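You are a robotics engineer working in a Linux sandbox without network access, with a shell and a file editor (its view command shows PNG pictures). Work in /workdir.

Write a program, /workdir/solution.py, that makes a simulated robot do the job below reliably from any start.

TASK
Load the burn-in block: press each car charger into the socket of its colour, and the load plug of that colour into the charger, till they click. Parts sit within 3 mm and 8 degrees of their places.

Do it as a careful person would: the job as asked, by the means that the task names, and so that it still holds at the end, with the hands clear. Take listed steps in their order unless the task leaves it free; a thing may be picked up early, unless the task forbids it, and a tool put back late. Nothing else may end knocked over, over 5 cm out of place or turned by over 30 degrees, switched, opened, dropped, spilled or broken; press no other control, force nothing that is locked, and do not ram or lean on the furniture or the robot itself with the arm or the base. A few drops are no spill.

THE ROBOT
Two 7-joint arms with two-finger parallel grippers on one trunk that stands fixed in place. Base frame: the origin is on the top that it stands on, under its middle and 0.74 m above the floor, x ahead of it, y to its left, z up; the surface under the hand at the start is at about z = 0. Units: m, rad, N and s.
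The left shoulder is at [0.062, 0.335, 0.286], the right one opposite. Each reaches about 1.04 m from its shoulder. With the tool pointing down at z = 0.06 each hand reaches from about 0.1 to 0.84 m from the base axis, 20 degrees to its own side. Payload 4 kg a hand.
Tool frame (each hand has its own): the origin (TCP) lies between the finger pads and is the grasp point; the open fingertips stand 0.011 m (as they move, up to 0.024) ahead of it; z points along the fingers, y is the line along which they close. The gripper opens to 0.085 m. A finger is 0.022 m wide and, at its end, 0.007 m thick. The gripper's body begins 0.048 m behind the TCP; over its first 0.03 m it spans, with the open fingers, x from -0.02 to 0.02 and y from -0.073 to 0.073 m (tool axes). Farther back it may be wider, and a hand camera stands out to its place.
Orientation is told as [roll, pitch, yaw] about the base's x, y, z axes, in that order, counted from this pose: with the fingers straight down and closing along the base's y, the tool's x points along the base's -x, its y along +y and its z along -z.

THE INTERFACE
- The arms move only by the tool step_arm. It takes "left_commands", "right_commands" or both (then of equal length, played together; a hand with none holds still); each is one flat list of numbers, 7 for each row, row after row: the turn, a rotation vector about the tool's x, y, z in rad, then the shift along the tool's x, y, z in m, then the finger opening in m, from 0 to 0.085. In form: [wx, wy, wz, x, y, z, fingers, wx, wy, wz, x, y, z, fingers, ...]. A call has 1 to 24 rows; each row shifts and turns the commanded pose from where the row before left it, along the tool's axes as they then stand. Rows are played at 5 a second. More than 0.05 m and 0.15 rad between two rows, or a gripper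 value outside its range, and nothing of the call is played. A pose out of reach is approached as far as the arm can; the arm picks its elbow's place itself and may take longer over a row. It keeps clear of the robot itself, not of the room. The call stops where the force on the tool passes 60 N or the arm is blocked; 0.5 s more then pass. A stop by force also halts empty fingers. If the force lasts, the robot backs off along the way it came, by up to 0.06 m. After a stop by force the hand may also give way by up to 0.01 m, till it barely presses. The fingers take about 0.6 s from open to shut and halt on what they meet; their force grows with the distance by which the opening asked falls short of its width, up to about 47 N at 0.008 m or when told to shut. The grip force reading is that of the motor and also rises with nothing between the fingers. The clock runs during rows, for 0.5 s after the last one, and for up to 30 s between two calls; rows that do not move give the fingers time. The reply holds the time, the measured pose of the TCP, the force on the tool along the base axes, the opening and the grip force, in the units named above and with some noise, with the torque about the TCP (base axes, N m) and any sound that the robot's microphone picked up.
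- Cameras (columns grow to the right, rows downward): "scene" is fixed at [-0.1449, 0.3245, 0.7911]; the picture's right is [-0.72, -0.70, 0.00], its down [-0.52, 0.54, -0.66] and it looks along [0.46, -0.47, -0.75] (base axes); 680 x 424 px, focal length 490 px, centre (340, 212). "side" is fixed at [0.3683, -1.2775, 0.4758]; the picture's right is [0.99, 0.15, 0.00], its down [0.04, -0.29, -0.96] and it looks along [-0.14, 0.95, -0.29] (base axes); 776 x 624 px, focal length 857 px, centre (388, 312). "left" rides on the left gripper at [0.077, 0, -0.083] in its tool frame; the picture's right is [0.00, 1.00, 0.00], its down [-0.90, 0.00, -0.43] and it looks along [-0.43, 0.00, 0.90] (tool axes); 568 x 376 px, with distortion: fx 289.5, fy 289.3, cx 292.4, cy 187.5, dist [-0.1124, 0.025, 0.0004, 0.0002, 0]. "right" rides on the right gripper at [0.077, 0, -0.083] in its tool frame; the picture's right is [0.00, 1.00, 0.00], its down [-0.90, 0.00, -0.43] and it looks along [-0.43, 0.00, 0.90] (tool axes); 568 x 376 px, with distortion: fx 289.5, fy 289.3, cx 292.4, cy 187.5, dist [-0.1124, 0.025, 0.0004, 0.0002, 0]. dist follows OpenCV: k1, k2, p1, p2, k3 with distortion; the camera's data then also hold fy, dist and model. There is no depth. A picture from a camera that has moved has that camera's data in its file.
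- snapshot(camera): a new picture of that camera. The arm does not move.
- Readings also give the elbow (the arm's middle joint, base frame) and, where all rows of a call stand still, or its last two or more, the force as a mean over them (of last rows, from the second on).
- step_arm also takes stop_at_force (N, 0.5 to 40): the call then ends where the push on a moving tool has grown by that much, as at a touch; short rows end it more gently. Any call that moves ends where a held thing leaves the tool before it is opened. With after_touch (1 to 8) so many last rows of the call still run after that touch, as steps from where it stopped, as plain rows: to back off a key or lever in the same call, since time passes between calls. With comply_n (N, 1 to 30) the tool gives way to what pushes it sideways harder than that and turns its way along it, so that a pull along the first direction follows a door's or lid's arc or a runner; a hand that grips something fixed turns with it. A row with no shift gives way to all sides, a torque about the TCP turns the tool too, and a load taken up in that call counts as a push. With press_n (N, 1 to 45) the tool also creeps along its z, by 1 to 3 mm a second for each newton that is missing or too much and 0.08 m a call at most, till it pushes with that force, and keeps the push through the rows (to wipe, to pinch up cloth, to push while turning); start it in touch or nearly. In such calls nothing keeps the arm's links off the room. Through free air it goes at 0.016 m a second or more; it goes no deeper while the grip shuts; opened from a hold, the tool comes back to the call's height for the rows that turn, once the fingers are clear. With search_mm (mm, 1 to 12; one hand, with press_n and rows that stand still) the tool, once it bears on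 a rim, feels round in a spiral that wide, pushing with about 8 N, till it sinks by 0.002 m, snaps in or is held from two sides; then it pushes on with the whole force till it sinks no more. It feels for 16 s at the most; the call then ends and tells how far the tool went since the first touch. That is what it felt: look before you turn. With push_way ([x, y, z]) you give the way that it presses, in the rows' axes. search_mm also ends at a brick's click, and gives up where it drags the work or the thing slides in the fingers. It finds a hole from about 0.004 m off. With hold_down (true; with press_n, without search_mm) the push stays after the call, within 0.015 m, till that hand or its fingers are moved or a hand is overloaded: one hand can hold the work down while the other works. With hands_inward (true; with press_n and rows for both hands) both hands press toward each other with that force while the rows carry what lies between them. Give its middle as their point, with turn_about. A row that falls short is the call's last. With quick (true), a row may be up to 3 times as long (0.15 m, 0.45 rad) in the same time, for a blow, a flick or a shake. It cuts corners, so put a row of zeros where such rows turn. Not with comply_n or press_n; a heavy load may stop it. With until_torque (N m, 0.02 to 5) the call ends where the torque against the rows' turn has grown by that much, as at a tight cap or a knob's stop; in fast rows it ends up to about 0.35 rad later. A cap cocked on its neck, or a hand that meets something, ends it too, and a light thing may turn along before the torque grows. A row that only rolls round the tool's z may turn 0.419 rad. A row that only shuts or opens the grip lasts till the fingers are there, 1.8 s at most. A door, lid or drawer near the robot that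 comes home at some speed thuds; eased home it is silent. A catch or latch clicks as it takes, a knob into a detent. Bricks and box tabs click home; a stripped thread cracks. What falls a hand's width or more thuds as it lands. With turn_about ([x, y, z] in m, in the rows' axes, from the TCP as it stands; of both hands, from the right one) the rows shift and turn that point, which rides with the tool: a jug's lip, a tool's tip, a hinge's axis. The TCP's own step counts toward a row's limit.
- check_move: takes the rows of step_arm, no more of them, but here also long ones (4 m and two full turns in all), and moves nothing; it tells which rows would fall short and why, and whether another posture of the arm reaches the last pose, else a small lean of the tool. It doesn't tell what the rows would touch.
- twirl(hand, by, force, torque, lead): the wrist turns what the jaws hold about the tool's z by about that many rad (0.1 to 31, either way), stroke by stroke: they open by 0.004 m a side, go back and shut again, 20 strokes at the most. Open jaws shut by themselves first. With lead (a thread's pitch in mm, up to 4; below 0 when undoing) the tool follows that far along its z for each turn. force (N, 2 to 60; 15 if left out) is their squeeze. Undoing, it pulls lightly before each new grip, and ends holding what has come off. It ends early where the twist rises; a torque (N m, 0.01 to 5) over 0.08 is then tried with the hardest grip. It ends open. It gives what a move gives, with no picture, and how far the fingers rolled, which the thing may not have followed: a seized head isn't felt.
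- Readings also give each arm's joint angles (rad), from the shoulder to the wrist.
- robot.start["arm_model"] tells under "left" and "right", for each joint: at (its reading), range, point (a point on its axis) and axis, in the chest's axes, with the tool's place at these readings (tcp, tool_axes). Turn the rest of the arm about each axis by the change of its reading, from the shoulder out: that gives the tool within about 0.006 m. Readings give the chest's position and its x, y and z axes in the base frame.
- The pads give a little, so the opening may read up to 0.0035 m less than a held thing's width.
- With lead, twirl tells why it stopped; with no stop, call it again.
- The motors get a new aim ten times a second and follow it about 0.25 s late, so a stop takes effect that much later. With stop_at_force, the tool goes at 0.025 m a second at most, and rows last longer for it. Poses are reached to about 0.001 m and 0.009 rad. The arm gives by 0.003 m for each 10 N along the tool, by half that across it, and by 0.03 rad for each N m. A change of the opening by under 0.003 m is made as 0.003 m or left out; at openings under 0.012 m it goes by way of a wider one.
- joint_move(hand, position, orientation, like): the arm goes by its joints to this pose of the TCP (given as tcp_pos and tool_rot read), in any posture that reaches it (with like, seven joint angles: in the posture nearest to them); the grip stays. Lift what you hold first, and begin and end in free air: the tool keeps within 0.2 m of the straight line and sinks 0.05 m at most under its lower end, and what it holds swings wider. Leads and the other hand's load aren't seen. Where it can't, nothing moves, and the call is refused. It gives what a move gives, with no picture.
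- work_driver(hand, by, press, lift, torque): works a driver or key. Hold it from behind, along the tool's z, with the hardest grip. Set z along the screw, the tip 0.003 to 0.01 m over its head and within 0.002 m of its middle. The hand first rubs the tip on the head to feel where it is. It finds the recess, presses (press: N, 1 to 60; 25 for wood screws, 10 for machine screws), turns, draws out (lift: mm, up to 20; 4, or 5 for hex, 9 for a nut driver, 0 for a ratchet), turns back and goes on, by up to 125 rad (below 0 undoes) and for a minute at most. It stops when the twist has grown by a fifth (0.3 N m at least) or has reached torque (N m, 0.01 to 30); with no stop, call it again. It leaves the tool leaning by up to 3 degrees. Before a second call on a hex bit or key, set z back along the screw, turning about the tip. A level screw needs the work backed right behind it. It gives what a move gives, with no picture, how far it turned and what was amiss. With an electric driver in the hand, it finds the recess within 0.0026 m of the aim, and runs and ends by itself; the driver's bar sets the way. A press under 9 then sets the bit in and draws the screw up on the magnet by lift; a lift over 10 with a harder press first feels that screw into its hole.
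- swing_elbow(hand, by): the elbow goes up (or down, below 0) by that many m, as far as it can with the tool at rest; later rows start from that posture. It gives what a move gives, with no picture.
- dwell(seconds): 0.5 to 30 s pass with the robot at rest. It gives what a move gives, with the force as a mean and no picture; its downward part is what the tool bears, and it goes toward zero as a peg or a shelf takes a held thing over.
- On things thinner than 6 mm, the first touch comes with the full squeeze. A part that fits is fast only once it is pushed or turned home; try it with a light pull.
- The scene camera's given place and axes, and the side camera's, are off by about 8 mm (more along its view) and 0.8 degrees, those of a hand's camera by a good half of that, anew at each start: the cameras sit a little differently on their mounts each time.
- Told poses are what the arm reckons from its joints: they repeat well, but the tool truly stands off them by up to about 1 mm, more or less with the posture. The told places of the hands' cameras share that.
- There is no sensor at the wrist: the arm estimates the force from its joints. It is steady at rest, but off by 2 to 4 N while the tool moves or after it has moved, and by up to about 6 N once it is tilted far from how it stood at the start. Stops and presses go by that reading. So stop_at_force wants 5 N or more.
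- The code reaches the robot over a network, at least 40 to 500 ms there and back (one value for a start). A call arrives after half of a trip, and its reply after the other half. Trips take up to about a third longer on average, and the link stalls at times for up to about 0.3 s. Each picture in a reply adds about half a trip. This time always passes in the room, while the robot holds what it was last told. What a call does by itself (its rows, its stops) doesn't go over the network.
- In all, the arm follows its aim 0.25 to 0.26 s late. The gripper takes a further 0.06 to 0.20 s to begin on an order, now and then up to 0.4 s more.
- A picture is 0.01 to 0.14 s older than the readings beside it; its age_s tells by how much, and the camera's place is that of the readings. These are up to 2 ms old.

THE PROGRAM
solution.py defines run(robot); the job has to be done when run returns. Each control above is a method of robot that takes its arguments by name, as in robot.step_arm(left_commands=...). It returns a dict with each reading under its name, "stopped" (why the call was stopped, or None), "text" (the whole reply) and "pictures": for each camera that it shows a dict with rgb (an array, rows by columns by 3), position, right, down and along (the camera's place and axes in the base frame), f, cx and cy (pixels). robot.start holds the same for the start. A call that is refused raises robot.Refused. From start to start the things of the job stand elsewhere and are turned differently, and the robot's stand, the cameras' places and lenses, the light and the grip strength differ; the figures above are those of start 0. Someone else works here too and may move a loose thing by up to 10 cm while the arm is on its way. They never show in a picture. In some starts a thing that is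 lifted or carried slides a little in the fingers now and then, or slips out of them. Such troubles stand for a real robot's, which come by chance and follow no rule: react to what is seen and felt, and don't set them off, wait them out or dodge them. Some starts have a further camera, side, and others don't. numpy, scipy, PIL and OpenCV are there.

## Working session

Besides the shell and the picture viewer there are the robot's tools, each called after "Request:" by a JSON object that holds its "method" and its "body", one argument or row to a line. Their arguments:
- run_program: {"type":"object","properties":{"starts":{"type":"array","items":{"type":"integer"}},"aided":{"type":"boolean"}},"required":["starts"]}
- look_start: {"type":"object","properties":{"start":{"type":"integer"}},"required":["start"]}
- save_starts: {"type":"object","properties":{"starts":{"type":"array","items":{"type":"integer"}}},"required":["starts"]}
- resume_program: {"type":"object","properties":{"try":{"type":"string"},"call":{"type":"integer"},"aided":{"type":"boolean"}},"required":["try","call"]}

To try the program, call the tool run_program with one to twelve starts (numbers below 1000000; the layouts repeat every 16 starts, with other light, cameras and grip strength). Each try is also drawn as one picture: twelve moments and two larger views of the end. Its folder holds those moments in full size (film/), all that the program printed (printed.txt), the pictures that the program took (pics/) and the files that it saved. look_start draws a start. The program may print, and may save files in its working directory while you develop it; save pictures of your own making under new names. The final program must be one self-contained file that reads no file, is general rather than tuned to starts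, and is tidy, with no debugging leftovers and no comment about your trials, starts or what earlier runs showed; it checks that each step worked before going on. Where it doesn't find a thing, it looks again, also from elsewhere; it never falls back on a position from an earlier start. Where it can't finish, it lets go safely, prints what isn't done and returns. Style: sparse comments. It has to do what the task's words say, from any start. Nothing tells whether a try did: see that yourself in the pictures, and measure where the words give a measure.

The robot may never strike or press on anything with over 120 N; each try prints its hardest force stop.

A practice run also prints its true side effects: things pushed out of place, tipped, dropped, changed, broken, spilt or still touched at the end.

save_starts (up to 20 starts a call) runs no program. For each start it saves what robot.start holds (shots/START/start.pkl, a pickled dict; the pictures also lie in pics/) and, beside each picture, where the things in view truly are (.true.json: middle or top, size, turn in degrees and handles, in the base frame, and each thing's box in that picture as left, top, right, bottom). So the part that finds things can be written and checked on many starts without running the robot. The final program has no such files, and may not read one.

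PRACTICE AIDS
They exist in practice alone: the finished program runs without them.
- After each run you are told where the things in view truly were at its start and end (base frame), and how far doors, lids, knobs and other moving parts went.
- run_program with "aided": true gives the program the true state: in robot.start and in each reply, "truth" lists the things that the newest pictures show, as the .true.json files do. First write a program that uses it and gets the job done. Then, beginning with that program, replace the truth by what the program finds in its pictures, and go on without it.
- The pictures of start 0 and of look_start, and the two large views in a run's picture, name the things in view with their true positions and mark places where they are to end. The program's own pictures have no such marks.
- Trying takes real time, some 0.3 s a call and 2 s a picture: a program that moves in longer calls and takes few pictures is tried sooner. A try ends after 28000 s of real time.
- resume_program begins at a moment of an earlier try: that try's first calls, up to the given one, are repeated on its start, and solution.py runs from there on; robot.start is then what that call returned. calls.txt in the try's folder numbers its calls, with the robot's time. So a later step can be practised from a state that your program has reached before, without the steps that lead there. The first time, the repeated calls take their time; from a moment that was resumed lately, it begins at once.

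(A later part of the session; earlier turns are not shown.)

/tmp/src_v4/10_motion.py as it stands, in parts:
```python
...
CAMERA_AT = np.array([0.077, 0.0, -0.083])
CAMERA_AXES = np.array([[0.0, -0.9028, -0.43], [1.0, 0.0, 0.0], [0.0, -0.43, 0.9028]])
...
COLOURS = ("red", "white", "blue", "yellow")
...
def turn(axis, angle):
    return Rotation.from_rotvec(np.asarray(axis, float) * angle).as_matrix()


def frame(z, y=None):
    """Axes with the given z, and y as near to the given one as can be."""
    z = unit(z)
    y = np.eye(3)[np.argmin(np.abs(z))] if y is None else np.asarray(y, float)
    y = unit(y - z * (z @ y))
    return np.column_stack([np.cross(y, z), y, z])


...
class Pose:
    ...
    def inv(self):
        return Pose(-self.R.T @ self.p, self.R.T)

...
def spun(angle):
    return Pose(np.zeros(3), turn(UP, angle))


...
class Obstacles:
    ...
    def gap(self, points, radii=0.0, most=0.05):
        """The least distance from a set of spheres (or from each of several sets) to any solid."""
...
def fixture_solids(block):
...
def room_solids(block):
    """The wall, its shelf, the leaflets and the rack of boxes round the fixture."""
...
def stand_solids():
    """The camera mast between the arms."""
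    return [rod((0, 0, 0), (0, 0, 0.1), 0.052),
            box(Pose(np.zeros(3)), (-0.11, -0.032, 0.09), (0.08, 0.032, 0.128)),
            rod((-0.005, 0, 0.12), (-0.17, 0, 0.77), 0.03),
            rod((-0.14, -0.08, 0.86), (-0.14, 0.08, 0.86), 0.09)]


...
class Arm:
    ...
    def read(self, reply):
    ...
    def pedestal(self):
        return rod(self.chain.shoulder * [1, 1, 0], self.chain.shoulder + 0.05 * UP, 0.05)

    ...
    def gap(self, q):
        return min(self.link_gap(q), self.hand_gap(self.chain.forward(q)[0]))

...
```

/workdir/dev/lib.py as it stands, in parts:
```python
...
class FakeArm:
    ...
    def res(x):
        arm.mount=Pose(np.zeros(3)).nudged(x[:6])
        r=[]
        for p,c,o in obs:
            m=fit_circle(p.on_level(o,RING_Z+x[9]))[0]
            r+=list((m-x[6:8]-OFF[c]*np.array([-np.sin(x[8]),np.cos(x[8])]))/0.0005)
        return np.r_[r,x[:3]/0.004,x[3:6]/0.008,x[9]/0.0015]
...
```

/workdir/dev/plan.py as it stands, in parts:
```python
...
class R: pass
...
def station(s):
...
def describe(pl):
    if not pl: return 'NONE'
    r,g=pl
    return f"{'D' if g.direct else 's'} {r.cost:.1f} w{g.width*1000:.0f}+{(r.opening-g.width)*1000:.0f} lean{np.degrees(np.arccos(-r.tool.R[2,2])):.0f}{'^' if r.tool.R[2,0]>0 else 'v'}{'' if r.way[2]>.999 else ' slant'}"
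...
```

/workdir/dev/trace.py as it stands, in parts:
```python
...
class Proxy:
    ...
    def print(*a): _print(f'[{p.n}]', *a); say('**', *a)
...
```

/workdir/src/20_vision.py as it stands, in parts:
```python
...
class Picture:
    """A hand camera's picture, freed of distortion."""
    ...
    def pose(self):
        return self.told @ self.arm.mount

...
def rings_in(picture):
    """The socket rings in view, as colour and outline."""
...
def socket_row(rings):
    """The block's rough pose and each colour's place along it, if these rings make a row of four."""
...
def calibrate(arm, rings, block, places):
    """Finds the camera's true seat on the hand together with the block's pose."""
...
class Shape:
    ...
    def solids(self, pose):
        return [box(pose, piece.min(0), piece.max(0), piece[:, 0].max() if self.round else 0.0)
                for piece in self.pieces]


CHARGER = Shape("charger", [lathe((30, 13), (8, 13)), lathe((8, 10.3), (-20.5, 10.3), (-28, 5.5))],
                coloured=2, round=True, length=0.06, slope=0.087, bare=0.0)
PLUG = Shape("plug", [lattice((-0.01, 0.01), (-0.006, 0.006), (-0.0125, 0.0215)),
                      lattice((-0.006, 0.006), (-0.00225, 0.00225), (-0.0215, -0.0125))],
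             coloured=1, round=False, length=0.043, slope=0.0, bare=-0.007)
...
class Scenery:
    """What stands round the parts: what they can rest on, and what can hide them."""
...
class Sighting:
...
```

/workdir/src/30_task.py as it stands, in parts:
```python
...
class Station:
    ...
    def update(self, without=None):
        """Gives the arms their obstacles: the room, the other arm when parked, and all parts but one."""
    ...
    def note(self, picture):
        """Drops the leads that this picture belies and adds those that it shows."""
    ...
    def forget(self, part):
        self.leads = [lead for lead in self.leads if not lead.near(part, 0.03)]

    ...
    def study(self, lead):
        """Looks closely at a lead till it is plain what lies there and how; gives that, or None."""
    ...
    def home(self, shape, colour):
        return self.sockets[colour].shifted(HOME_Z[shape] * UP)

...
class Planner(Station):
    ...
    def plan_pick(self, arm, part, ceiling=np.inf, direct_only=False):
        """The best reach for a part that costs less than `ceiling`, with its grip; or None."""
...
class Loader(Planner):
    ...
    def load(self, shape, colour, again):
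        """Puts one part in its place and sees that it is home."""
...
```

```bash
cd /workdir && cat > dev/sheet.py <<'E'
import sys,glob
from PIL import Image, ImageDraw
items=[]
for arg in sys.argv[1:]:
    run,a,b=arg.split(':'); a,b=int(a),int(b)
    calls=[int(l.split()[0]) for l in open(f'/workdir/runs/{run}/calls.txt') if 'snapshot' in l]
    fs=[f for f in sorted(glob.glob(f'/workdir/runs/{run}/pics/*.png')) if not f.split('/')[-1].startswith('000')]
    assert len(fs)==len(calls),(len(fs),len(calls))
    items+=[(f'{run[-2:]} #{c} '+f.split('/')[-1],f) for c,f in zip(calls,fs) if a<=c<=b]
cols=3; w,h=568,376
W=Image.new('RGB',(cols*w,((len(items)+cols-1)//cols)*h))
for i,(t,f) in enumerate(items):
    im=Image.open(f).convert('RGB').resize((w,h)); ImageDraw.Draw(im).text((5,5),t,fill='yellow'); W.paste(im,((i%cols)*w,(i//cols)*h))
W.save('/tmp/sheet.png'); print(len(items))
E
python dev/sheet.py 024_start31:304:329 024_start35:331:334
```

```text
10
```

View /tmp/sheet.png

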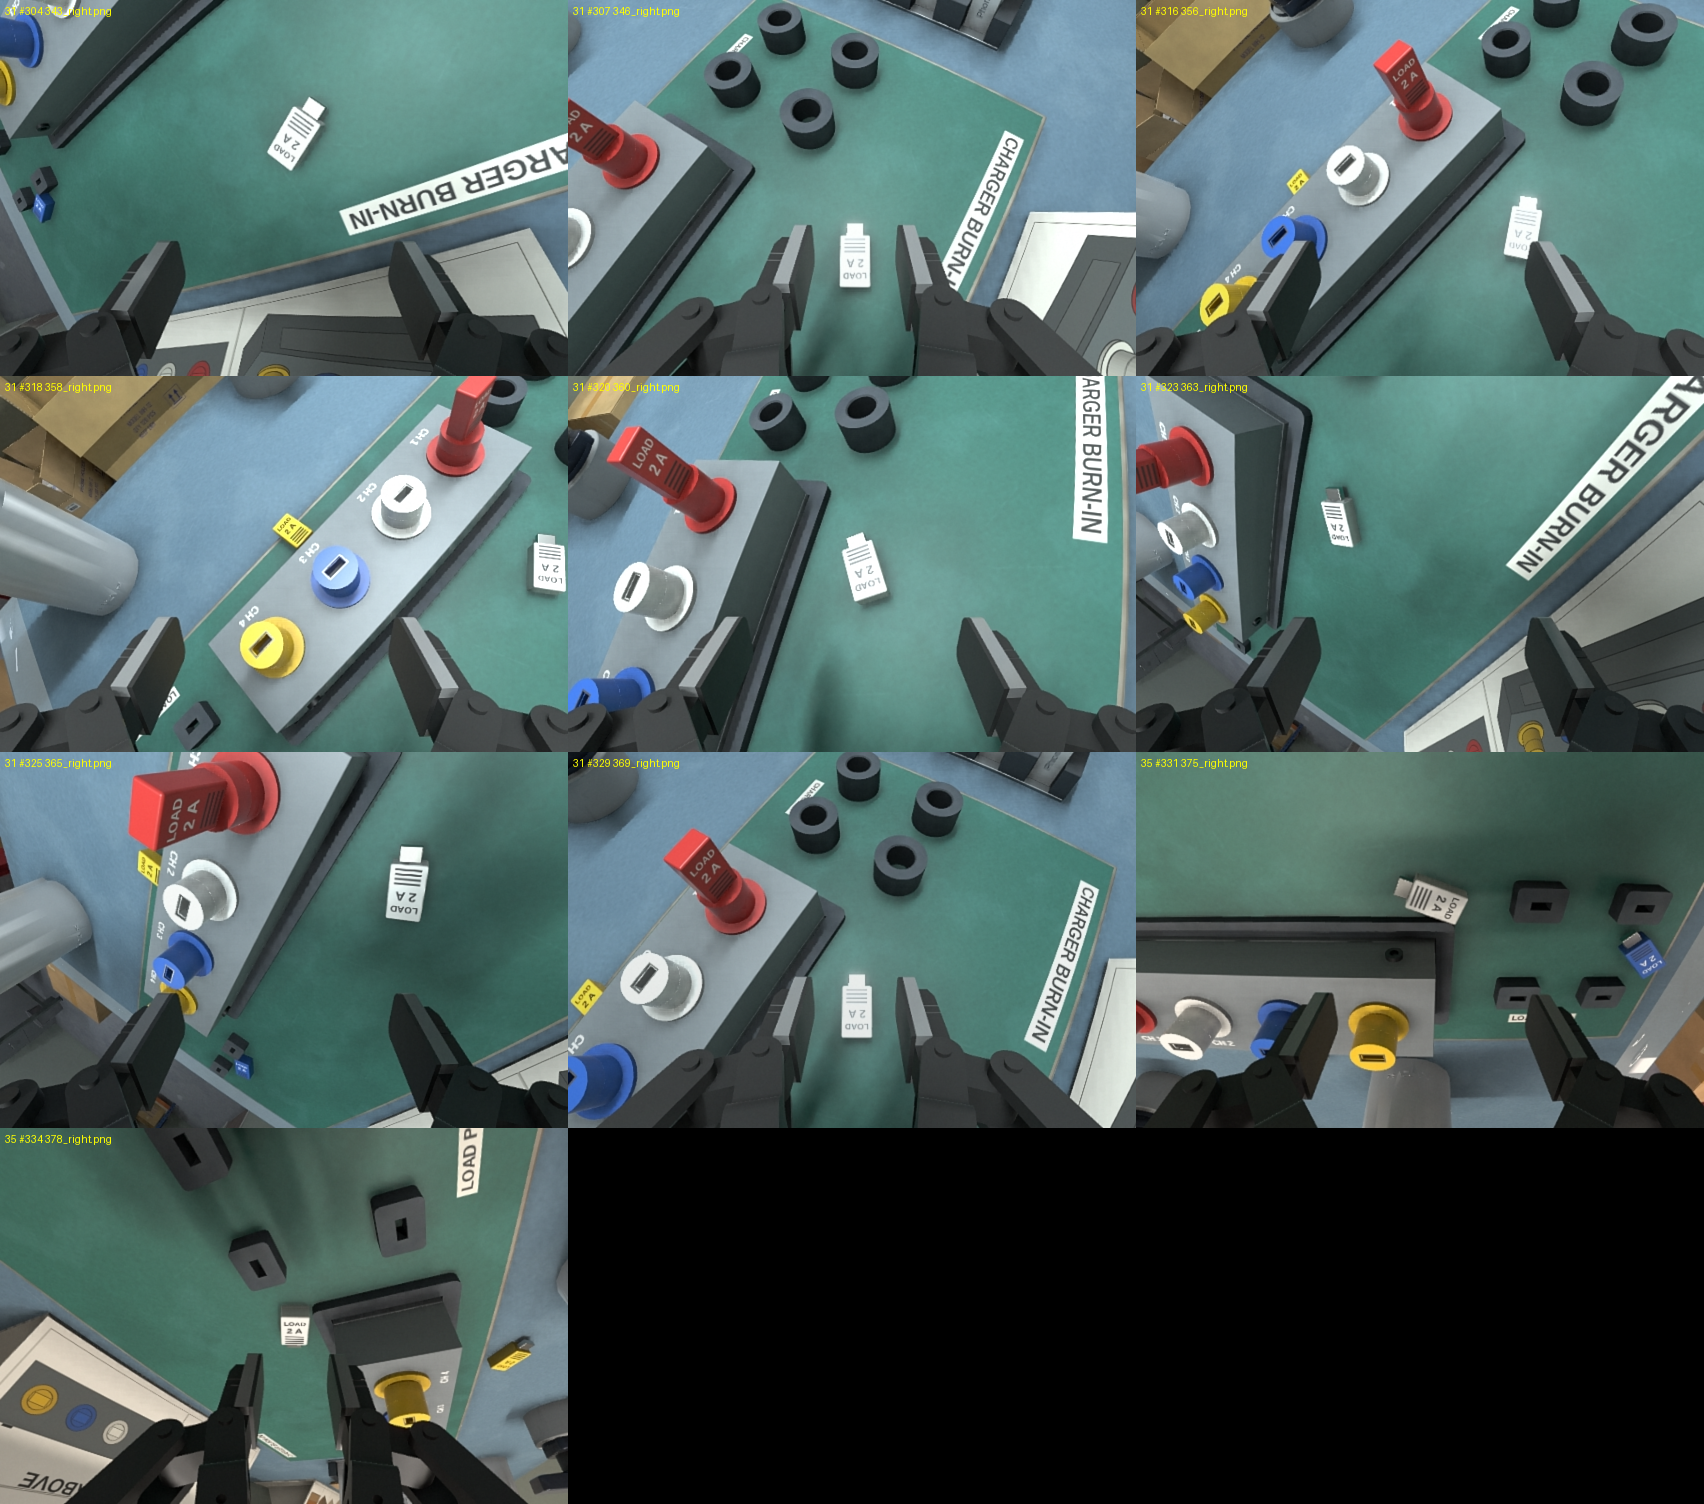

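```bash
cd /workdir && for s in 34 37 40; do echo == $s; awk '{printf "%s", ($4=="snapshot"? "\n"$1"P ": ($4=="step_arm"?"s":"J"))}' runs/024_start$s/calls.txt | tail -52 | tr '\n' ' '; echo; done; python dev/sheet.py 024_start35:349:356 024_start38:317:343
```

```text
== 34
132P J 134P J 136P J 138P Js 141P ssssJJ 148P sssssJJsssssJJs 164P J 166P J 168P Js 171P ssssJJ 178P sssssJJs 187P Jsssssss 196P sssssssssssssJs 212P J 214P J 216P J 218P J 220P J 222P Js 225P ssssssJsssssJs 240P Js 243P ssssJJJ 251P sssssJs 259P Jsssssss 268P sssssssssssJs 282P J 284P J 286P J 288P J 290P J 292P J 294P J 296P Js 299P ssssJsssssJs 312P JJJs 317P ssssJJsssssssssssJs 337P J 339P Js 342P ssssJsssssssssssJs 361P J 363P J 365P Js 368P ssssJsssssJs 381P Js 384P ssssJJsssssssssssJs 404P JJ 407P JJ 410P Js 413P ssssJsssssJs 426P Js 429P ssssJJJssssssssssJs 449P JJ
== 37
134P ssssJsssssJs 147P J 149P Js 152P sssssJJJ 161P sssssJs 169P Jsssssss 178P ssssssssssJs 191P J 193P J 195P J 197P J 199P J 201P Js 204P ssssJsssssJs 217P Js 220P sssssJ 227P sssssJJs 236P Jsssssss 245P sssssssssssJs 259P J 261P J 263P J 265P J 267P JJJs 272P ssssJJsssssJs 286P Js 289P ssssJsssssssssssJs 308P J 310P Js 313P ssssssJssssssssssJs 333P J 335P J 337P J 339P Js 342P sssssJJsssssssssssJs 363P J 365P J 367P J 369P J 371P J 373P J 375P J 377P sJ 380P J 382P J 384P J 386P Js 389P ssssJJJsssssJs 404P J 406P JJs 410P ssssJJJssssssssssJs 430P J
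== 40
113P J 115P J 117P Js 120P ssssJJJJ 129P sssssJJs 138P Jsssssss 147P sssssssssssJs 161P J 163P J 165P J 167P J 169P JJs 173P ssssJJ 180P sssssJs 188P Jsssssss 197P sssssssssssJs 211P J 213P J 215P JJs 219P sssssJJs 228P J 230P J 232P J 234P J 236P Js 239P ssssJssssJs 251P Js 254P ssssJssssssssssssssssssssssssssssssJs 292P J 294P JJs 298P ssssJJssssssssssssssssssssJs 327P J 329P sJ 332P J 334P J 336P J 338P Js 341P sssssJsssssJs 355P Js 358P ssssJJJssssssssssssssssssssssssssssssssssssssssJs 408P JJ 411P JJJ 415P Js 418P ssssJJJsssssJs 433P Js 436P sJs 440P J 442P J 444P J 446P Js 449P ssssJsssssssssssJs 468P JJ
13
```

View /tmp/sheet.png

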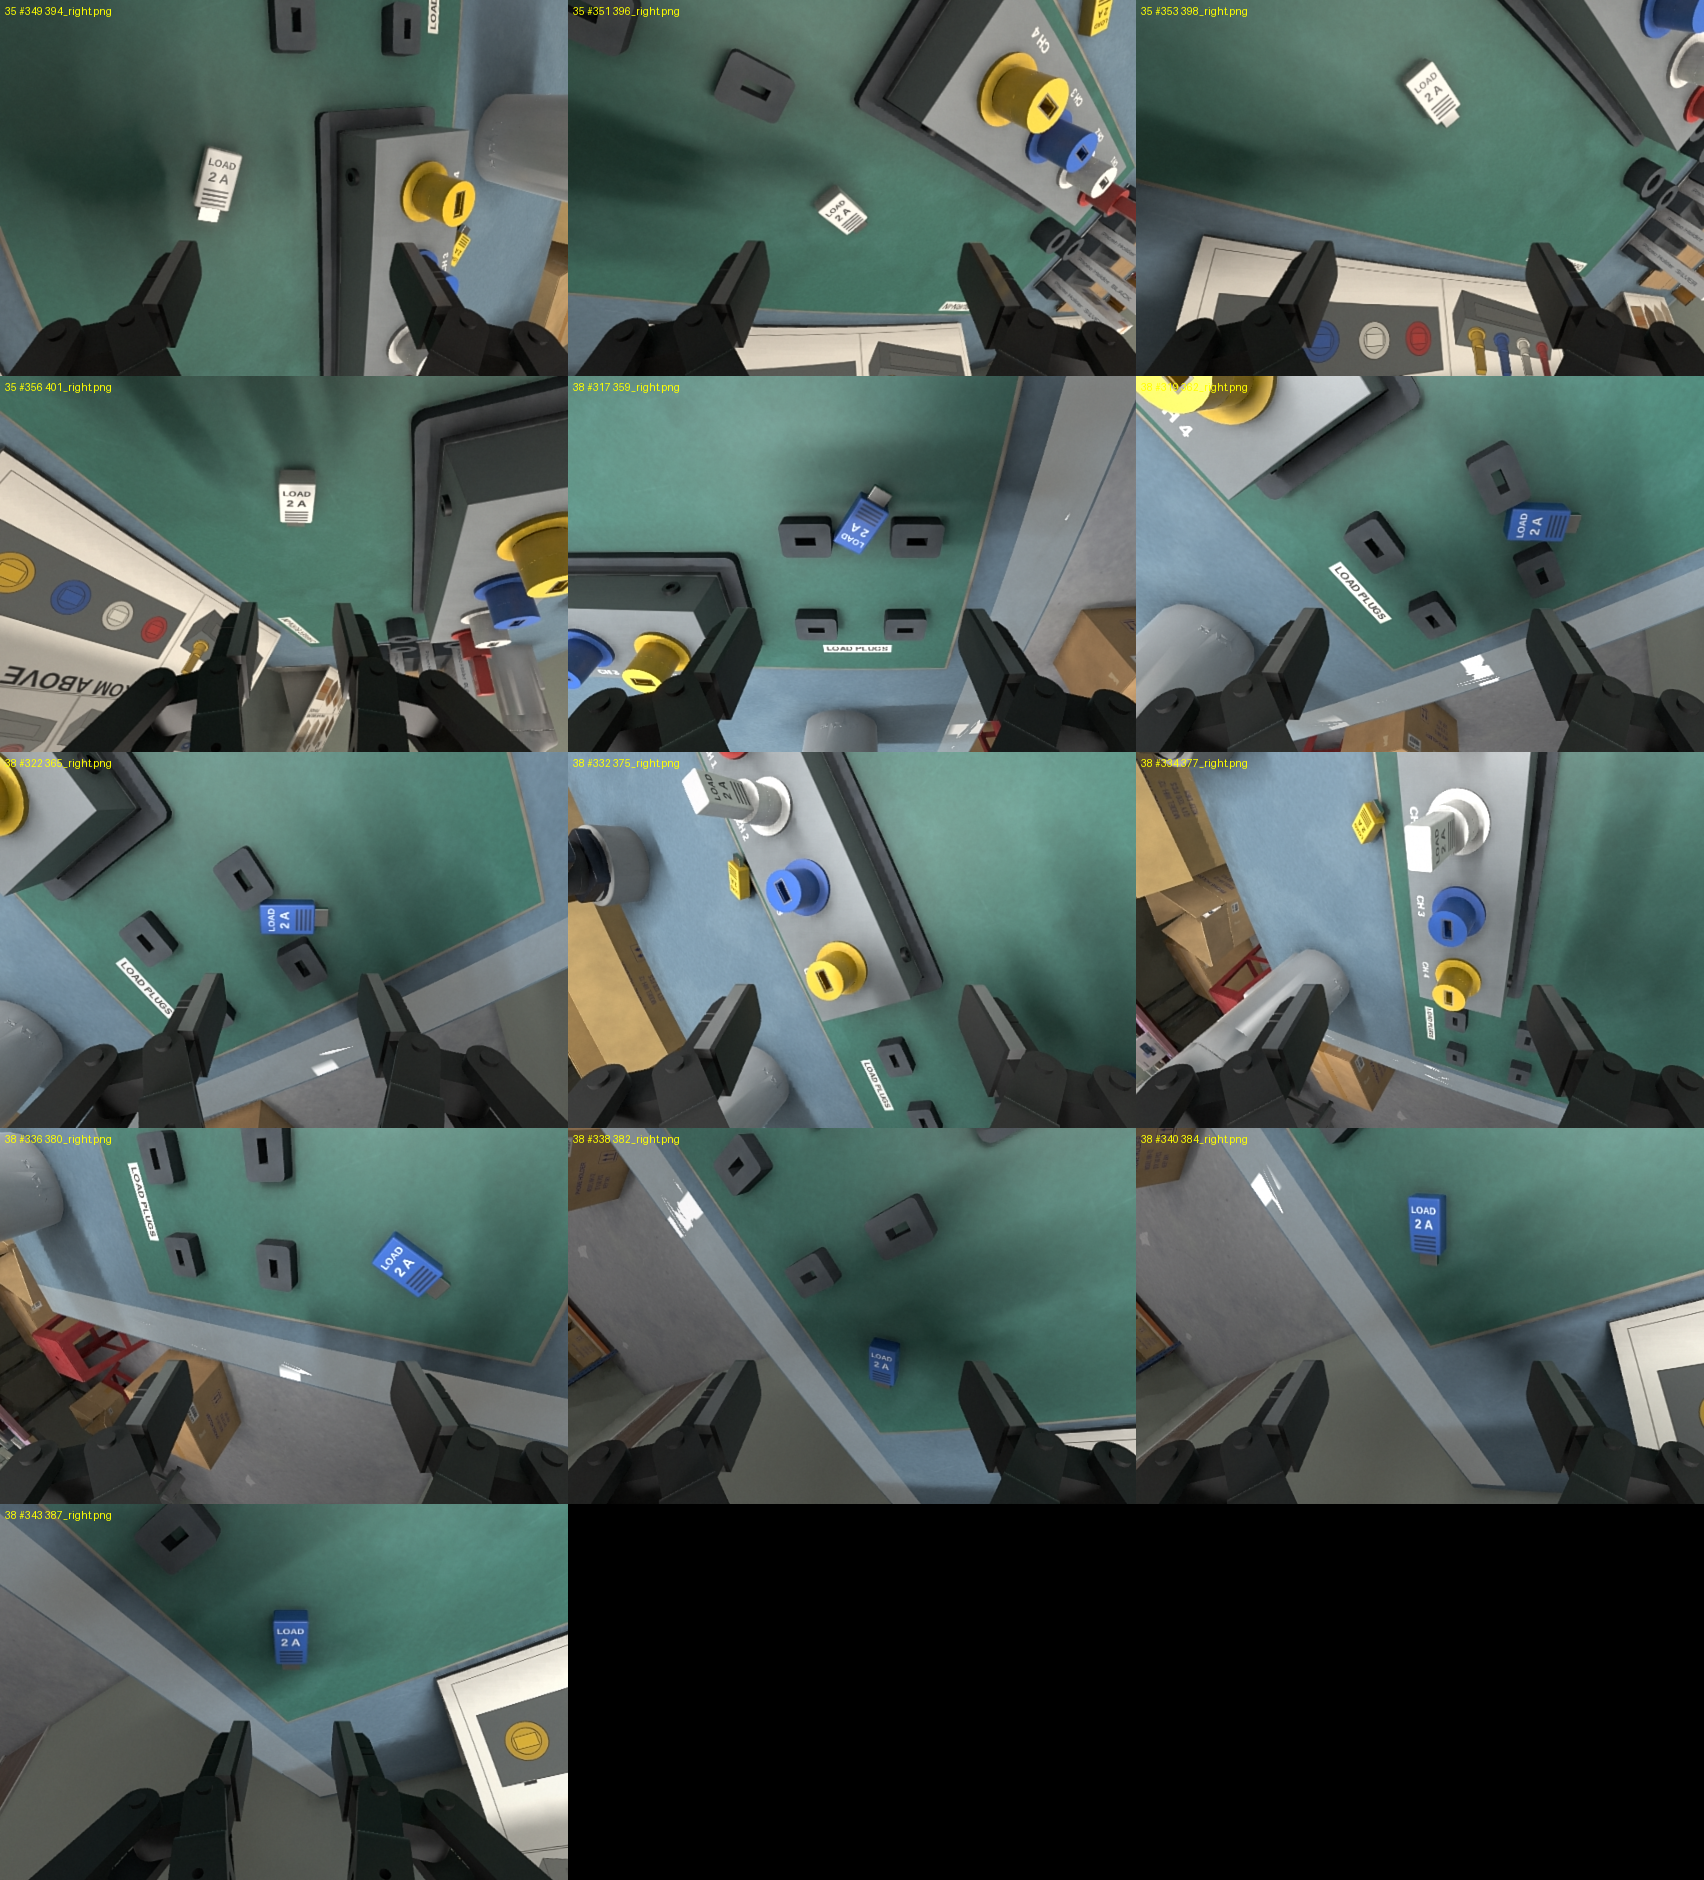

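```bash
cd /workdir && python dev/sheet.py 024_start37:365:389
```

```text
12
```

View /tmp/sheet.png

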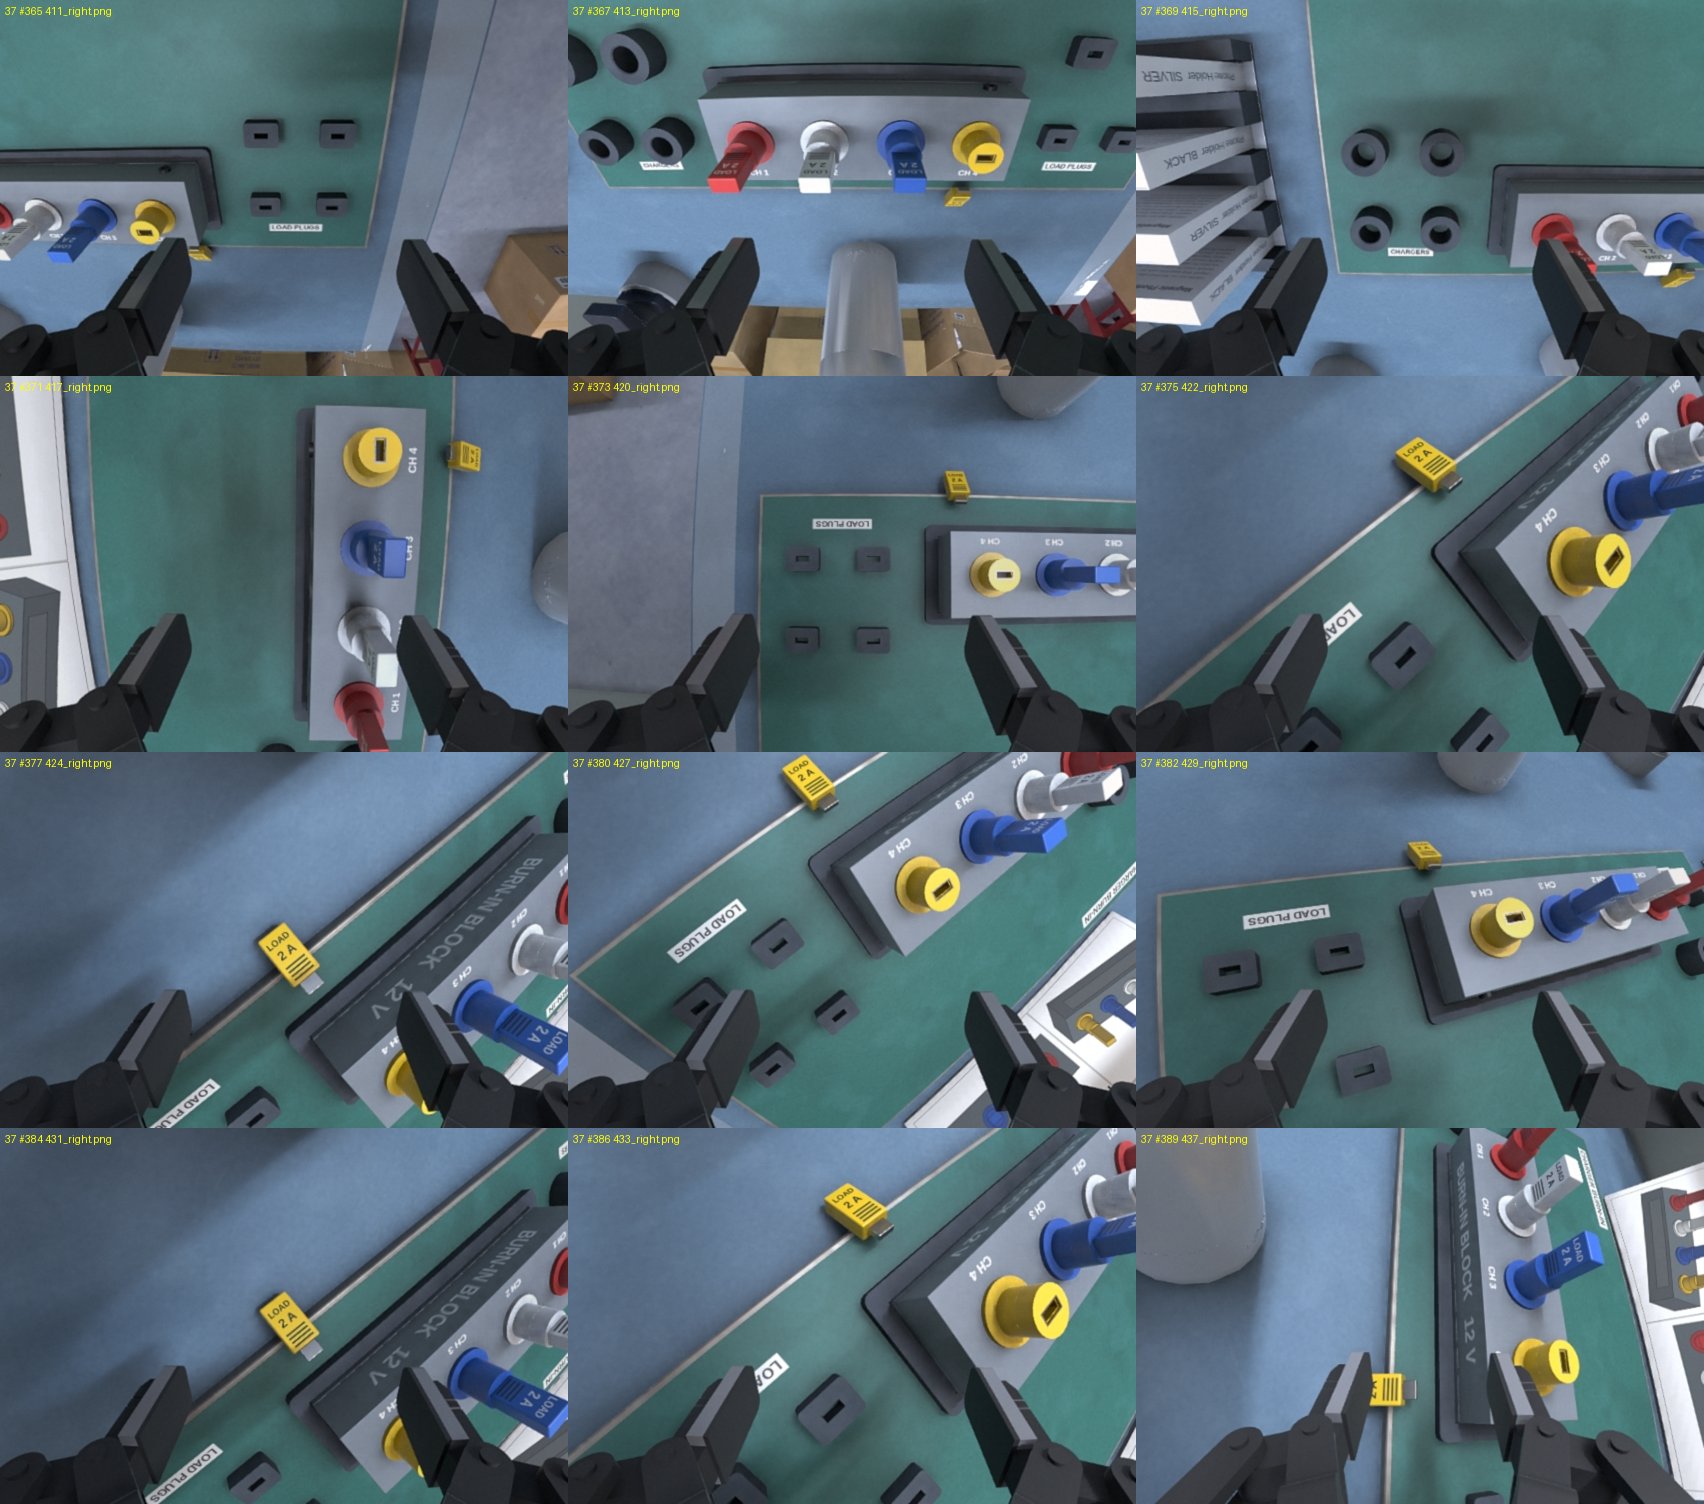

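```bash
cd /workdir && cat dev/stress.py dev/plan.py; cat dev/lib.py | head -40; grep -n "yellow plug" runs/019_start5/trace.txt runs/021_start21/trace.txt | cut -c1-200; grep -n -A1 "study yellow plug" runs/021_start21/trace.txt | grep plan
```

```text
# random fallen poses: is there a grip, and a place to lay it?
exec(open('/workdir/dev/plan.py').read().split("if __name__")[0])
rng=np.random.default_rng(int(sys.argv[1])); bad=0; N=int(sys.argv[2])
for it in range(N):
    s=rng.integers(16); st,parts=station(s); k=rng.integers(8)
    order=sorted(parts,key=lambda p:(p.shape is PLUG,COLOURS.index(p.colour)))
    for p in order[:k]: st.forget(p); st.seated[p.shape,p.colour]=st.home(p.shape,p.colour)
    part=order[k]; st.forget(part); st.update(); shape=part.shape; ob=st.right.obstacles
    while True:
        at=part.pose.p+np.append(rng.normal(0,0.05 if shape.round else 0.025,2),0); level=st.scenery.level(at); h=rng.uniform(0,6.28)
        if not np.isfinite(level): continue
        kind=rng.choice(['flat','edge','back'],p=[.85,0,.15] if shape.round else [.5,.35,.15])
        make=lambda at: shape.resting(at,turn(UP,h)@frame(-UP),st.scenery.level(at)) if kind=='back' else shape.lying(at,h,st.scenery.level(at),np.pi/2*(kind=='edge'))
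        dense=np.vstack([shape.points]+[(pc+np.roll(pc,len(pc)//2 if shape.round else 1,0))/2 for pc in shape.pieces])
        pose=make(at)
        if ob.gap(pose(dense))<-0.0005: continue
        if shape.round and kind=='flat' and rng.random()<0.6:
            d=np.array([-np.sin(h),np.cos(h),0])*rng.choice([-1,1])
            for _ in range(60):
                at2=at+0.002*d
                if not np.isfinite(st.scenery.level(at2)) or ob.gap(make(at2)(dense))<-0.0005: break
                at=at2
            pose=make(at)
        break
    part=Sighting(shape,part.colour,pose,1.0,kind!='back',True); st.leads.append(part); st.update(without=part); t0=time.time()
    pl=st.plan_pick(st.right,part); txt=describe(pl); st.arm=st.right
    hh=st.plan_pick(st.left,part,pl[0].cost-2 if pl else np.inf)
    if hh: txt+=' LEFT '+describe(hh); pl=hh; st.arm=st.left
    if pl:
        st.forget(part); st.update(); r,g=pl
        if not g.direct:
            st.arm.q=r.joints; st.arm.pose=r.hover; st.held=Held(shape,part.colour,g)
            try: st.plan_lay()
            except Setback as e: txt+=' NOLAY'
    if not pl or 'NOLAY' in txt:
        bad+=1; print(s,shape.name,kind,'block',np.round(st.block.inv()(pose.p)*1000),'base',np.round(pose.p*1000),round(np.degrees(h)),txt,f'[{time.time()-t0:.0f}s]',flush=True)
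print('bad',bad,'of',N)
exec(open('/workdir/dev/lib.py').read())
import time
class R: pass
def trace(*a): pass
def station(s):
    cache=f'/tmp/station{s}.pkl'
    if not os.path.exists(cache):
        L,P,sc=setup(s); parts=[]
        for i in range(12,28,2):
            c=np.array(L[i]['tag']['centre'])
            S=[x for p in P[i:i+2] for col in COLOURS for x in sightings(p,col,sc) if np.linalg.norm(x.pose.p[:2]-c[:2])<0.025]
            e=max((examine(P[i:i+2],g,sc) for g in best_apart(S,True)),key=lambda x:x.merit)
            parts.append((e.shape.name,e.colour,e.pose.p,e.pose.R,e.merit,e.flat,e.sure,L[i]['tag']))
        pickle.dump((sc.block.p,sc.block.R,parts),open(cache,'wb'))
    bp,bR,raw=pickle.load(open(cache,'rb')); b=Pose(bp,bR); parts=[]
    for n,c,p,Rm,m,f,su,t in raw:
        e=Sighting(CHARGER if n=='charger' else PLUG,c,Pose(p,Rm),m,f,su); e.truth=t; parts.append(e)
    r=R(); r.start=pickle.load(open(f'/workdir/shots/{s}/start.pkl','rb'))
    st=Loader(r); stand=stand_solids()+[st.right.pedestal(),st.left.pedestal()]
    for a in (st.left,st.right):
        a.obstacles=Obstacles(unseen_solids()); a.parked=a.posture(tool_at(*PARKED[a.name]))[1]
    st.left.q=st.left.parked; st.left.pose=tool_at(*PARKED['left'])
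    st.block=b; st.scenery=Scenery(b,room_solids(b)+stand)
    st.sockets={c:b@Pose(np.array([0,y,0]),turn(UP,np.pi/2)) for c,y in OFF.items()}
    for a,o in ((st.right,st.left),(st.left,st.right)): st.fixed[a]=fixture_solids(b)+room_solids(b)+stand+o.solids(o.parked)
    st.leads=parts
    return st,parts
def describe(pl):
    if not pl: return 'NONE'
    r,g=pl
    return f"{'D' if g.direct else 's'} {r.cost:.1f} w{g.width*1000:.0f}+{(r.opening-g.width)*1000:.0f} lean{np.degrees(np.arccos(-r.tool.R[2,2])):.0f}{'^' if r.tool.R[2,0]>0 else 'v'}{'' if r.way[2]>.999 else ' slant'}"
if __name__=='__main__':
  for s in map(int,sys.argv[1:]):
    st,parts=station(s); out=[]
    for part in sorted(parts,key=lambda p:(p.shape is PLUG,COLOURS.index(p.colour))):
        t0=time.time(); st.update(without=part); pl=st.plan_pick(st.right,part); t1=time.time()
        txt=describe(pl); st.arm=st.right
        h=st.plan_pick(st.left,part,pl[0].cost-2 if pl else np.inf)
        if h: txt+=' LEFT '+describe(h); pl=h; st.arm=st.left
        if pl:
            st.forget(part); st.update(); r,g=pl
            if not g.direct:
                st.arm.q=r.joints; st.arm.pose=r.hover; st.held=Held(part.shape,part.colour,g)
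                try: st.plan_lay()
                except Setback as e: txt+=' NOLAY'
            st.seated[part.shape,part.colour]=st.home(part.shape,part.colour)
        out.append(f"{part.colour[0]}{part.shape.name[0]} {txt} [{time.time()-t0:.0f}s]")
    print(s,'|'.join(out),flush=True)
import glob,pickle,sys,os
src=''.join(open(f).read() for f in sorted(glob.glob('/workdir/src/*.py')))
exec(compile(src,'/workdir/solution.py','exec'))
def log(s): return pickle.load(open(glob.glob(f'/workdir/runs/01[012]_start{s}/log.pkl')[0],'rb'))
def tile(ims,cols,out='/workdir/pics/a.png'):
    h=max(i.shape[0] for i in ims);w=max(i.shape[1] for i in ims)
    W=np.zeros((h*((len(ims)+cols-1)//cols),w*cols,3),np.uint8)
    for k,i in enumerate(ims): W[k//cols*h:k//cols*h+i.shape[0],k%cols*w:k%cols*w+i.shape[1]]=i
    cv2.imwrite(out,W[:,:,::-1])
class FakeArm:
    def __init__(s): s.mount=Pose(np.zeros(3)); s.width=0.085
def pictures(L,arm=None):
    arm=arm or FakeArm(); out=[]
    for l in L:
        d=l['pic']; cam=Pose(np.array(d['position']),frame(d['along'],d['down']))
        arm.pose=cam@Pose(CAMERA_AT,CAMERA_AXES).inv(); arm.width=l['width']
        out.append(Picture(d,arm))
    return arm,out
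def true_block(L):
    for l in L:
        for t in l['truth']:
            if t['name']=='burn-in block': return t
OFF=dict(red=.09,white=.03,blue=-.03,yellow=-.09)
def cal(arm,P):
    obs=[(p,c,o) for p in P[:12] for c,o in rings_in(p).items() if c!='white']
    c0=np.mean([fit_circle(p.on_level(o,RING_Z))[0]-[0,OFF[c]] for p,c,o in obs],0)
    def res(x):
        arm.mount=Pose(np.zeros(3)).nudged(x[:6])
        r=[]
        for p,c,o in obs:
            m=fit_circle(p.on_level(o,RING_Z+x[9]))[0]
            r+=list((m-x[6:8]-OFF[c]*np.array([-np.sin(x[8]),np.cos(x[8])]))/0.0005)
        return np.r_[r,x[:3]/0.004,x[3:6]/0.008,x[9]/0.0015]
    f=least_squares(res,np.r_[np.zeros(6),c0,0,0],loss='soft_l1',x_scale=0.001); res(f.x)
    return Pose(np.r_[f.x[6:8],f.x[9]],turn(UP,f.x[8]))
def setup(s):
    L=log(s); arm,P=pictures(L); block=cal(arm,P)
    peds=[rod((0.062,y,0),(0.062,y,0.33),0.05) for y in (-.335,.335)]
    return L,P,Scenery(block,room_solids(block)+stand_solids()+peds)
def draw(p,items,scale=1):
runs/019_start5/trace.txt:72:[376 t743] study yellow plug n1 m0.98 free-33 ? (195.2,-430.4,11.7) true load plug(0.8,-3.6,5.3) tilt 123
runs/019_start5/trace.txt:73:[378 t746] study yellow plug n2 m0.91 free-35 sure (195.4,-433.3,17.2) true load plug(0.6,-0.7,-0.2) tilt 123
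runs/019_start5/trace.txt:76:[397 t806] study yellow plug n1 m0.96 free66 ? (414.0,-443.2,62.1) None
runs/019_start5/trace.txt:77:[401 t813] study yellow plug n2 m0.80 flat sure (408.5,-428.2,18.6) true load plug(0.5,-0.8,-0.6) tilt 90
runs/019_start5/trace.txt:80:[418 t864] study yellow plug n1 m0.87 flat sure (409.9,-428.6,18.6) true load plug(1.1,-0.4,-0.6) tilt 90
runs/019_start5/trace.txt:83:** Retrying the yellow plug: no grip on it suits
runs/019_start5/trace.txt:86:[440 t898] study yellow plug n1 m0.94 flat sure (443.8,-429.0,18.6) true load plug(1.2,-1.0,-0.6) tilt 90
runs/019_start5/trace.txt:90:[452 t926] hover yellow plug w20.1 err (-0.0,0.1,-2.4) tilt 0 yaw -91.0
runs/019_start5/trace.txt:91:[453 t930] above yellow plug w20.1 err (-0.7,0.3,-1.2) tilt 0 yaw -91.0
runs/021_start21/trace.txt:80:[377 t726] study yellow plug n1 m0.98 free-36 ? (197.9,-432.0,12.4) true load plug(-1.9,-2.0,4.6) tilt 123
runs/021_start21/trace.txt:81:[379 t732] study yellow plug n2 m0.85 free-47 sure (195.6,-435.0,19.1) true load plug(0.4,1.0,-2.1) tilt 123
runs/021_start21/trace.txt:84:[397 t771] study yellow plug n1 m0.82 flat sure (407.8,-428.0,18.0) true load plug(-0.8,1.0,0.0) tilt 90
runs/021_start21/trace.txt:87:[409 t804] hover yellow plug w20.0 err (-0.4,0.1,0.4) tilt 0 yaw -90.0
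runs/021_start21/trace.txt:88:[410 t808] above yellow plug w20.0 err (-0.2,0.2,0.6) tilt 0 yaw -90.0
82-[379 t732] plan right s 3.6 w20+16 lean15v tool-in-part (2.1,14.1,-19.3)
85-[397 t771] plan right D 1.6 w20+16 lean25v tool-in-part (0.0,21.7,15.3)
```

```bash
cd /workdir && cat > dev/margin.py <<'E'
# perturbed start poses: how often is there no grip?
exec(open('/workdir/dev/plan.py').read().split("if __name__")[0])
rng=np.random.default_rng(0); N=int(sys.argv[1])
for s in map(int,sys.argv[2:]):
    st,parts=station(s); out=[]
    for part in sorted(parts,key=lambda p:(p.shape is PLUG,COLOURS.index(p.colour))):
        st.update(without=part); res=[]
        for k in range(N):
            sp,sr=(0.001,0.03) if part.flat else (0.0013,0.08)
            dp=rng.normal(0,sp,3); dr=rng.normal(0,sr,3)
            if part.flat: dp[2]=0; dr[:2]=0
            p2=Sighting(part.shape,part.colour,Pose(part.pose.p+dp,turn(dr,1.0)@part.pose.R),1.0,part.flat,True)
            pl=st.plan_pick(st.right,p2); h=st.plan_pick(st.left,p2,pl[0].cost-2 if pl else np.inf)
            res.append(h or pl)
            if k==1 and all(r and r[0].cost<3.2 for r in res): break
        st.forget(part); st.seated[part.shape,part.colour]=st.home(part.shape,part.colour)
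        if len(res)>2: out.append(f"{part.colour} {part.shape.name} none {sum(r is None for r in res)}/{len(res)} cost {np.round(np.percentile([r[0].cost for r in res if r] or [0],[0,50,100]),1)}")
    print(s,' | '.join(out),flush=True)
E
export OMP_NUM_THREADS=1; (timeout 560 python dev/margin.py 10 5 0 1 2 3 4 6 7 > /tmp/m1.txt 2>&1 & timeout 560 python dev/margin.py 10 8 9 10 11 12 13 14 15 > /tmp/m2.txt 2>&1; wait); cat /tmp/m1.txt /tmp/m2.txt
```

```text
5 blue charger none 0/10 cost [3.4 3.4 3.6] | yellow charger none 0/10 cost [3.5 4.  4.7] | red plug none 0/10 cost [3.1 3.5 4. ] | yellow plug none 0/10 cost [3.2 4.  6.6]
0 yellow charger none 0/10 cost [3.5 3.5 3.5]
1 yellow charger none 0/10 cost [3.5 3.8 4.2] | white plug none 0/10 cost [3.5 3.5 3.6]
8 red plug none 0/10 cost [2.9 4.2 4.4] | blue plug none 0/10 cost [3.6 4.3 5.2] | yellow plug none 0/10 cost [3.6 3.8 4.4]
9 white charger none 0/10 cost [3.3 3.3 3.4]
```

```bash
cd /workdir && cat runs/024_start37/pics/422_right.json | head -c 600; cat > dev/r37.py <<'E'
exec(open('/workdir/dev/plan.py').read().split("if __name__")[0])
import json
from PIL import Image
run='024_start37'; st,parts=station(5); arm=st.right
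calls=[int(l.split()[0]) for l in open(f'/workdir/runs/{run}/calls.txt') if 'snapshot' in l]
fs=[f for f in sorted(glob.glob(f'/workdir/runs/{run}/pics/*.png')) if not f.split('/')[-1].startswith('000')]
def pic(c):
    f=fs[calls.index(c)]; d=json.load(open(f[:-4]+'.json')); d['rgb']=np.array(Image.open(f).convert('RGB'))
    arm.pose=Pose(np.array(d['position']),frame(d['along'],d['down']))@Pose(CAMERA_AT,CAMERA_AXES).inv(); arm.width=0.085
    return Picture(d,arm)
P=[pic(c) for c in calls[:9]]; rings=[(p,*r) for p in P for r in rings_in(p).items()]
block,places=socket_row(rings); st.block=block=calibrate(arm,rings,block,places); print(block.p)
stand=stand_solids()+[st.right.pedestal(),st.left.pedestal()]
st.scenery=Scenery(block,room_solids(block)+stand)
st.sockets={c:block@Pose(np.array([0,y,0]))@spun(np.pi/2) for c,y in places.items()}
for a,o in ((st.right,st.left),(st.left,st.right)): st.fixed[a]=fixture_solids(block)+room_solids(block)+stand+o.solids(o.parked)
for c in COLOURS:
    st.seated[CHARGER,c]=st.home(CHARGER,c)
    if c!='yellow': st.seated[PLUG,c]=st.home(PLUG,c)
st.leads=[]
for c in (365,367,369,371,373): st.note(pic(c))
def show(): print([(l.colour,l.shape.name,np.round(l.pose.p*1000),round(l.merit,2)) for l in st.leads])
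show()
for seq in ((375,377),(384,386)):
    lead=max((l for l in st.leads if l.colour=='yellow' and l.shape is PLUG),key=merit_of); it=iter(seq)
    st.view=lambda *a,**k: pic(next(it))
    part=st.study(lead); show()
    print(part.pose.p,np.degrees(np.arcsin(part.pose.R[2])),part.merit,part.flat,part.sure,'gap',st.scenery.fixture.gap(part.pose(PLUG.points)))
    st.update(without=part); print(describe(st.plan_pick(st.right,part)))
E
OMP_NUM_THREADS=1 python dev/r37.py
```

```text
{"position": [0.2054, -0.5239, 0.1834], "right": [0.6093, 0.7108, 0.3514], "down": [0.7677, -0.6397, -0.0371], "along": [0.1985, 0.2924, -0.9355], "f": 289.5, "cx": 292.4, "cy": 187.5, "fy": 289.3, "dist": [-0.1124, 0.025, 0.0004, 0.0002, 0], "model": "radial", "age_s": 0.037}[ 2.85113918e-01 -3.31097477e-01  5.04975388e-05]
[('yellow', 'plug', array([ 194., -437.,   22.]), np.float64(0.68)), ('white', 'plug', array([ 268., -297.,   82.]), np.float64(0.67)), ('yellow', 'charger', array([ 292., -418.,   90.]), np.float64(0.62)), ('white', 'plug', array([ 251., -283.,   66.]), np.float64(0.55)), ('white', 'plug', array([ 240., -553.,   33.]), np.float64(0.47)), ('white', 'charger', array([ 230., -554.,   24.]), np.float64(0.4))]
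[('yellow', 'plug', array([ 197., -435.,   17.]), np.float64(0.93)), ('white', 'plug', array([ 251., -283.,   66.]), np.float64(0.55)), ('white', 'plug', array([ 240., -553.,   33.]), np.float64(0.47)), ('white', 'charger', array([ 269., -444.,   72.]), np.float64(0.42)), ('white', 'charger', array([ 230., -554.,   24.]), np.float64(0.4)), ('red', 'plug', array([ 259., -276.,   82.]), np.float64(0.39)), ('white', 'plug', array([ 302., -372.,   66.]), np.float64(0.37)), ('red', 'charger', array([ 244., -293.,   90.]), np.float64(0.35))]
[ 0.19660825 -0.43465761  0.01672832] [  1.58632112  54.17198554 -35.78174285] 0.9280800474610231 False True gap -0.0010347102761550132
NONE
[('yellow', 'plug', array([ 196., -435.,   17.]), np.float64(0.93)), ('white', 'plug', array([ 251., -283.,   66.]), np.float64(0.55)), ('white', 'plug', array([ 240., -553.,   33.]), np.float64(0.47)), ('white', 'plug', array([ 280., -446.,   66.]), np.float64(0.42)), ('white', 'charger', array([ 230., -554.,   24.]), np.float64(0.4)), ('white', 'plug', array([ 301., -371.,   66.]), np.float64(0.37)), ('white', 'plug', array([ 251., -449.,   82.]), np.float64(0.36))]
[ 0.19649446 -0.43484887  0.01688468] [  0.74122543  54.5605636  -35.4292873 ] 0.9311293455920501 False True gap -0.0006470617075124106
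s 7.9 w43+7 lean50^
```

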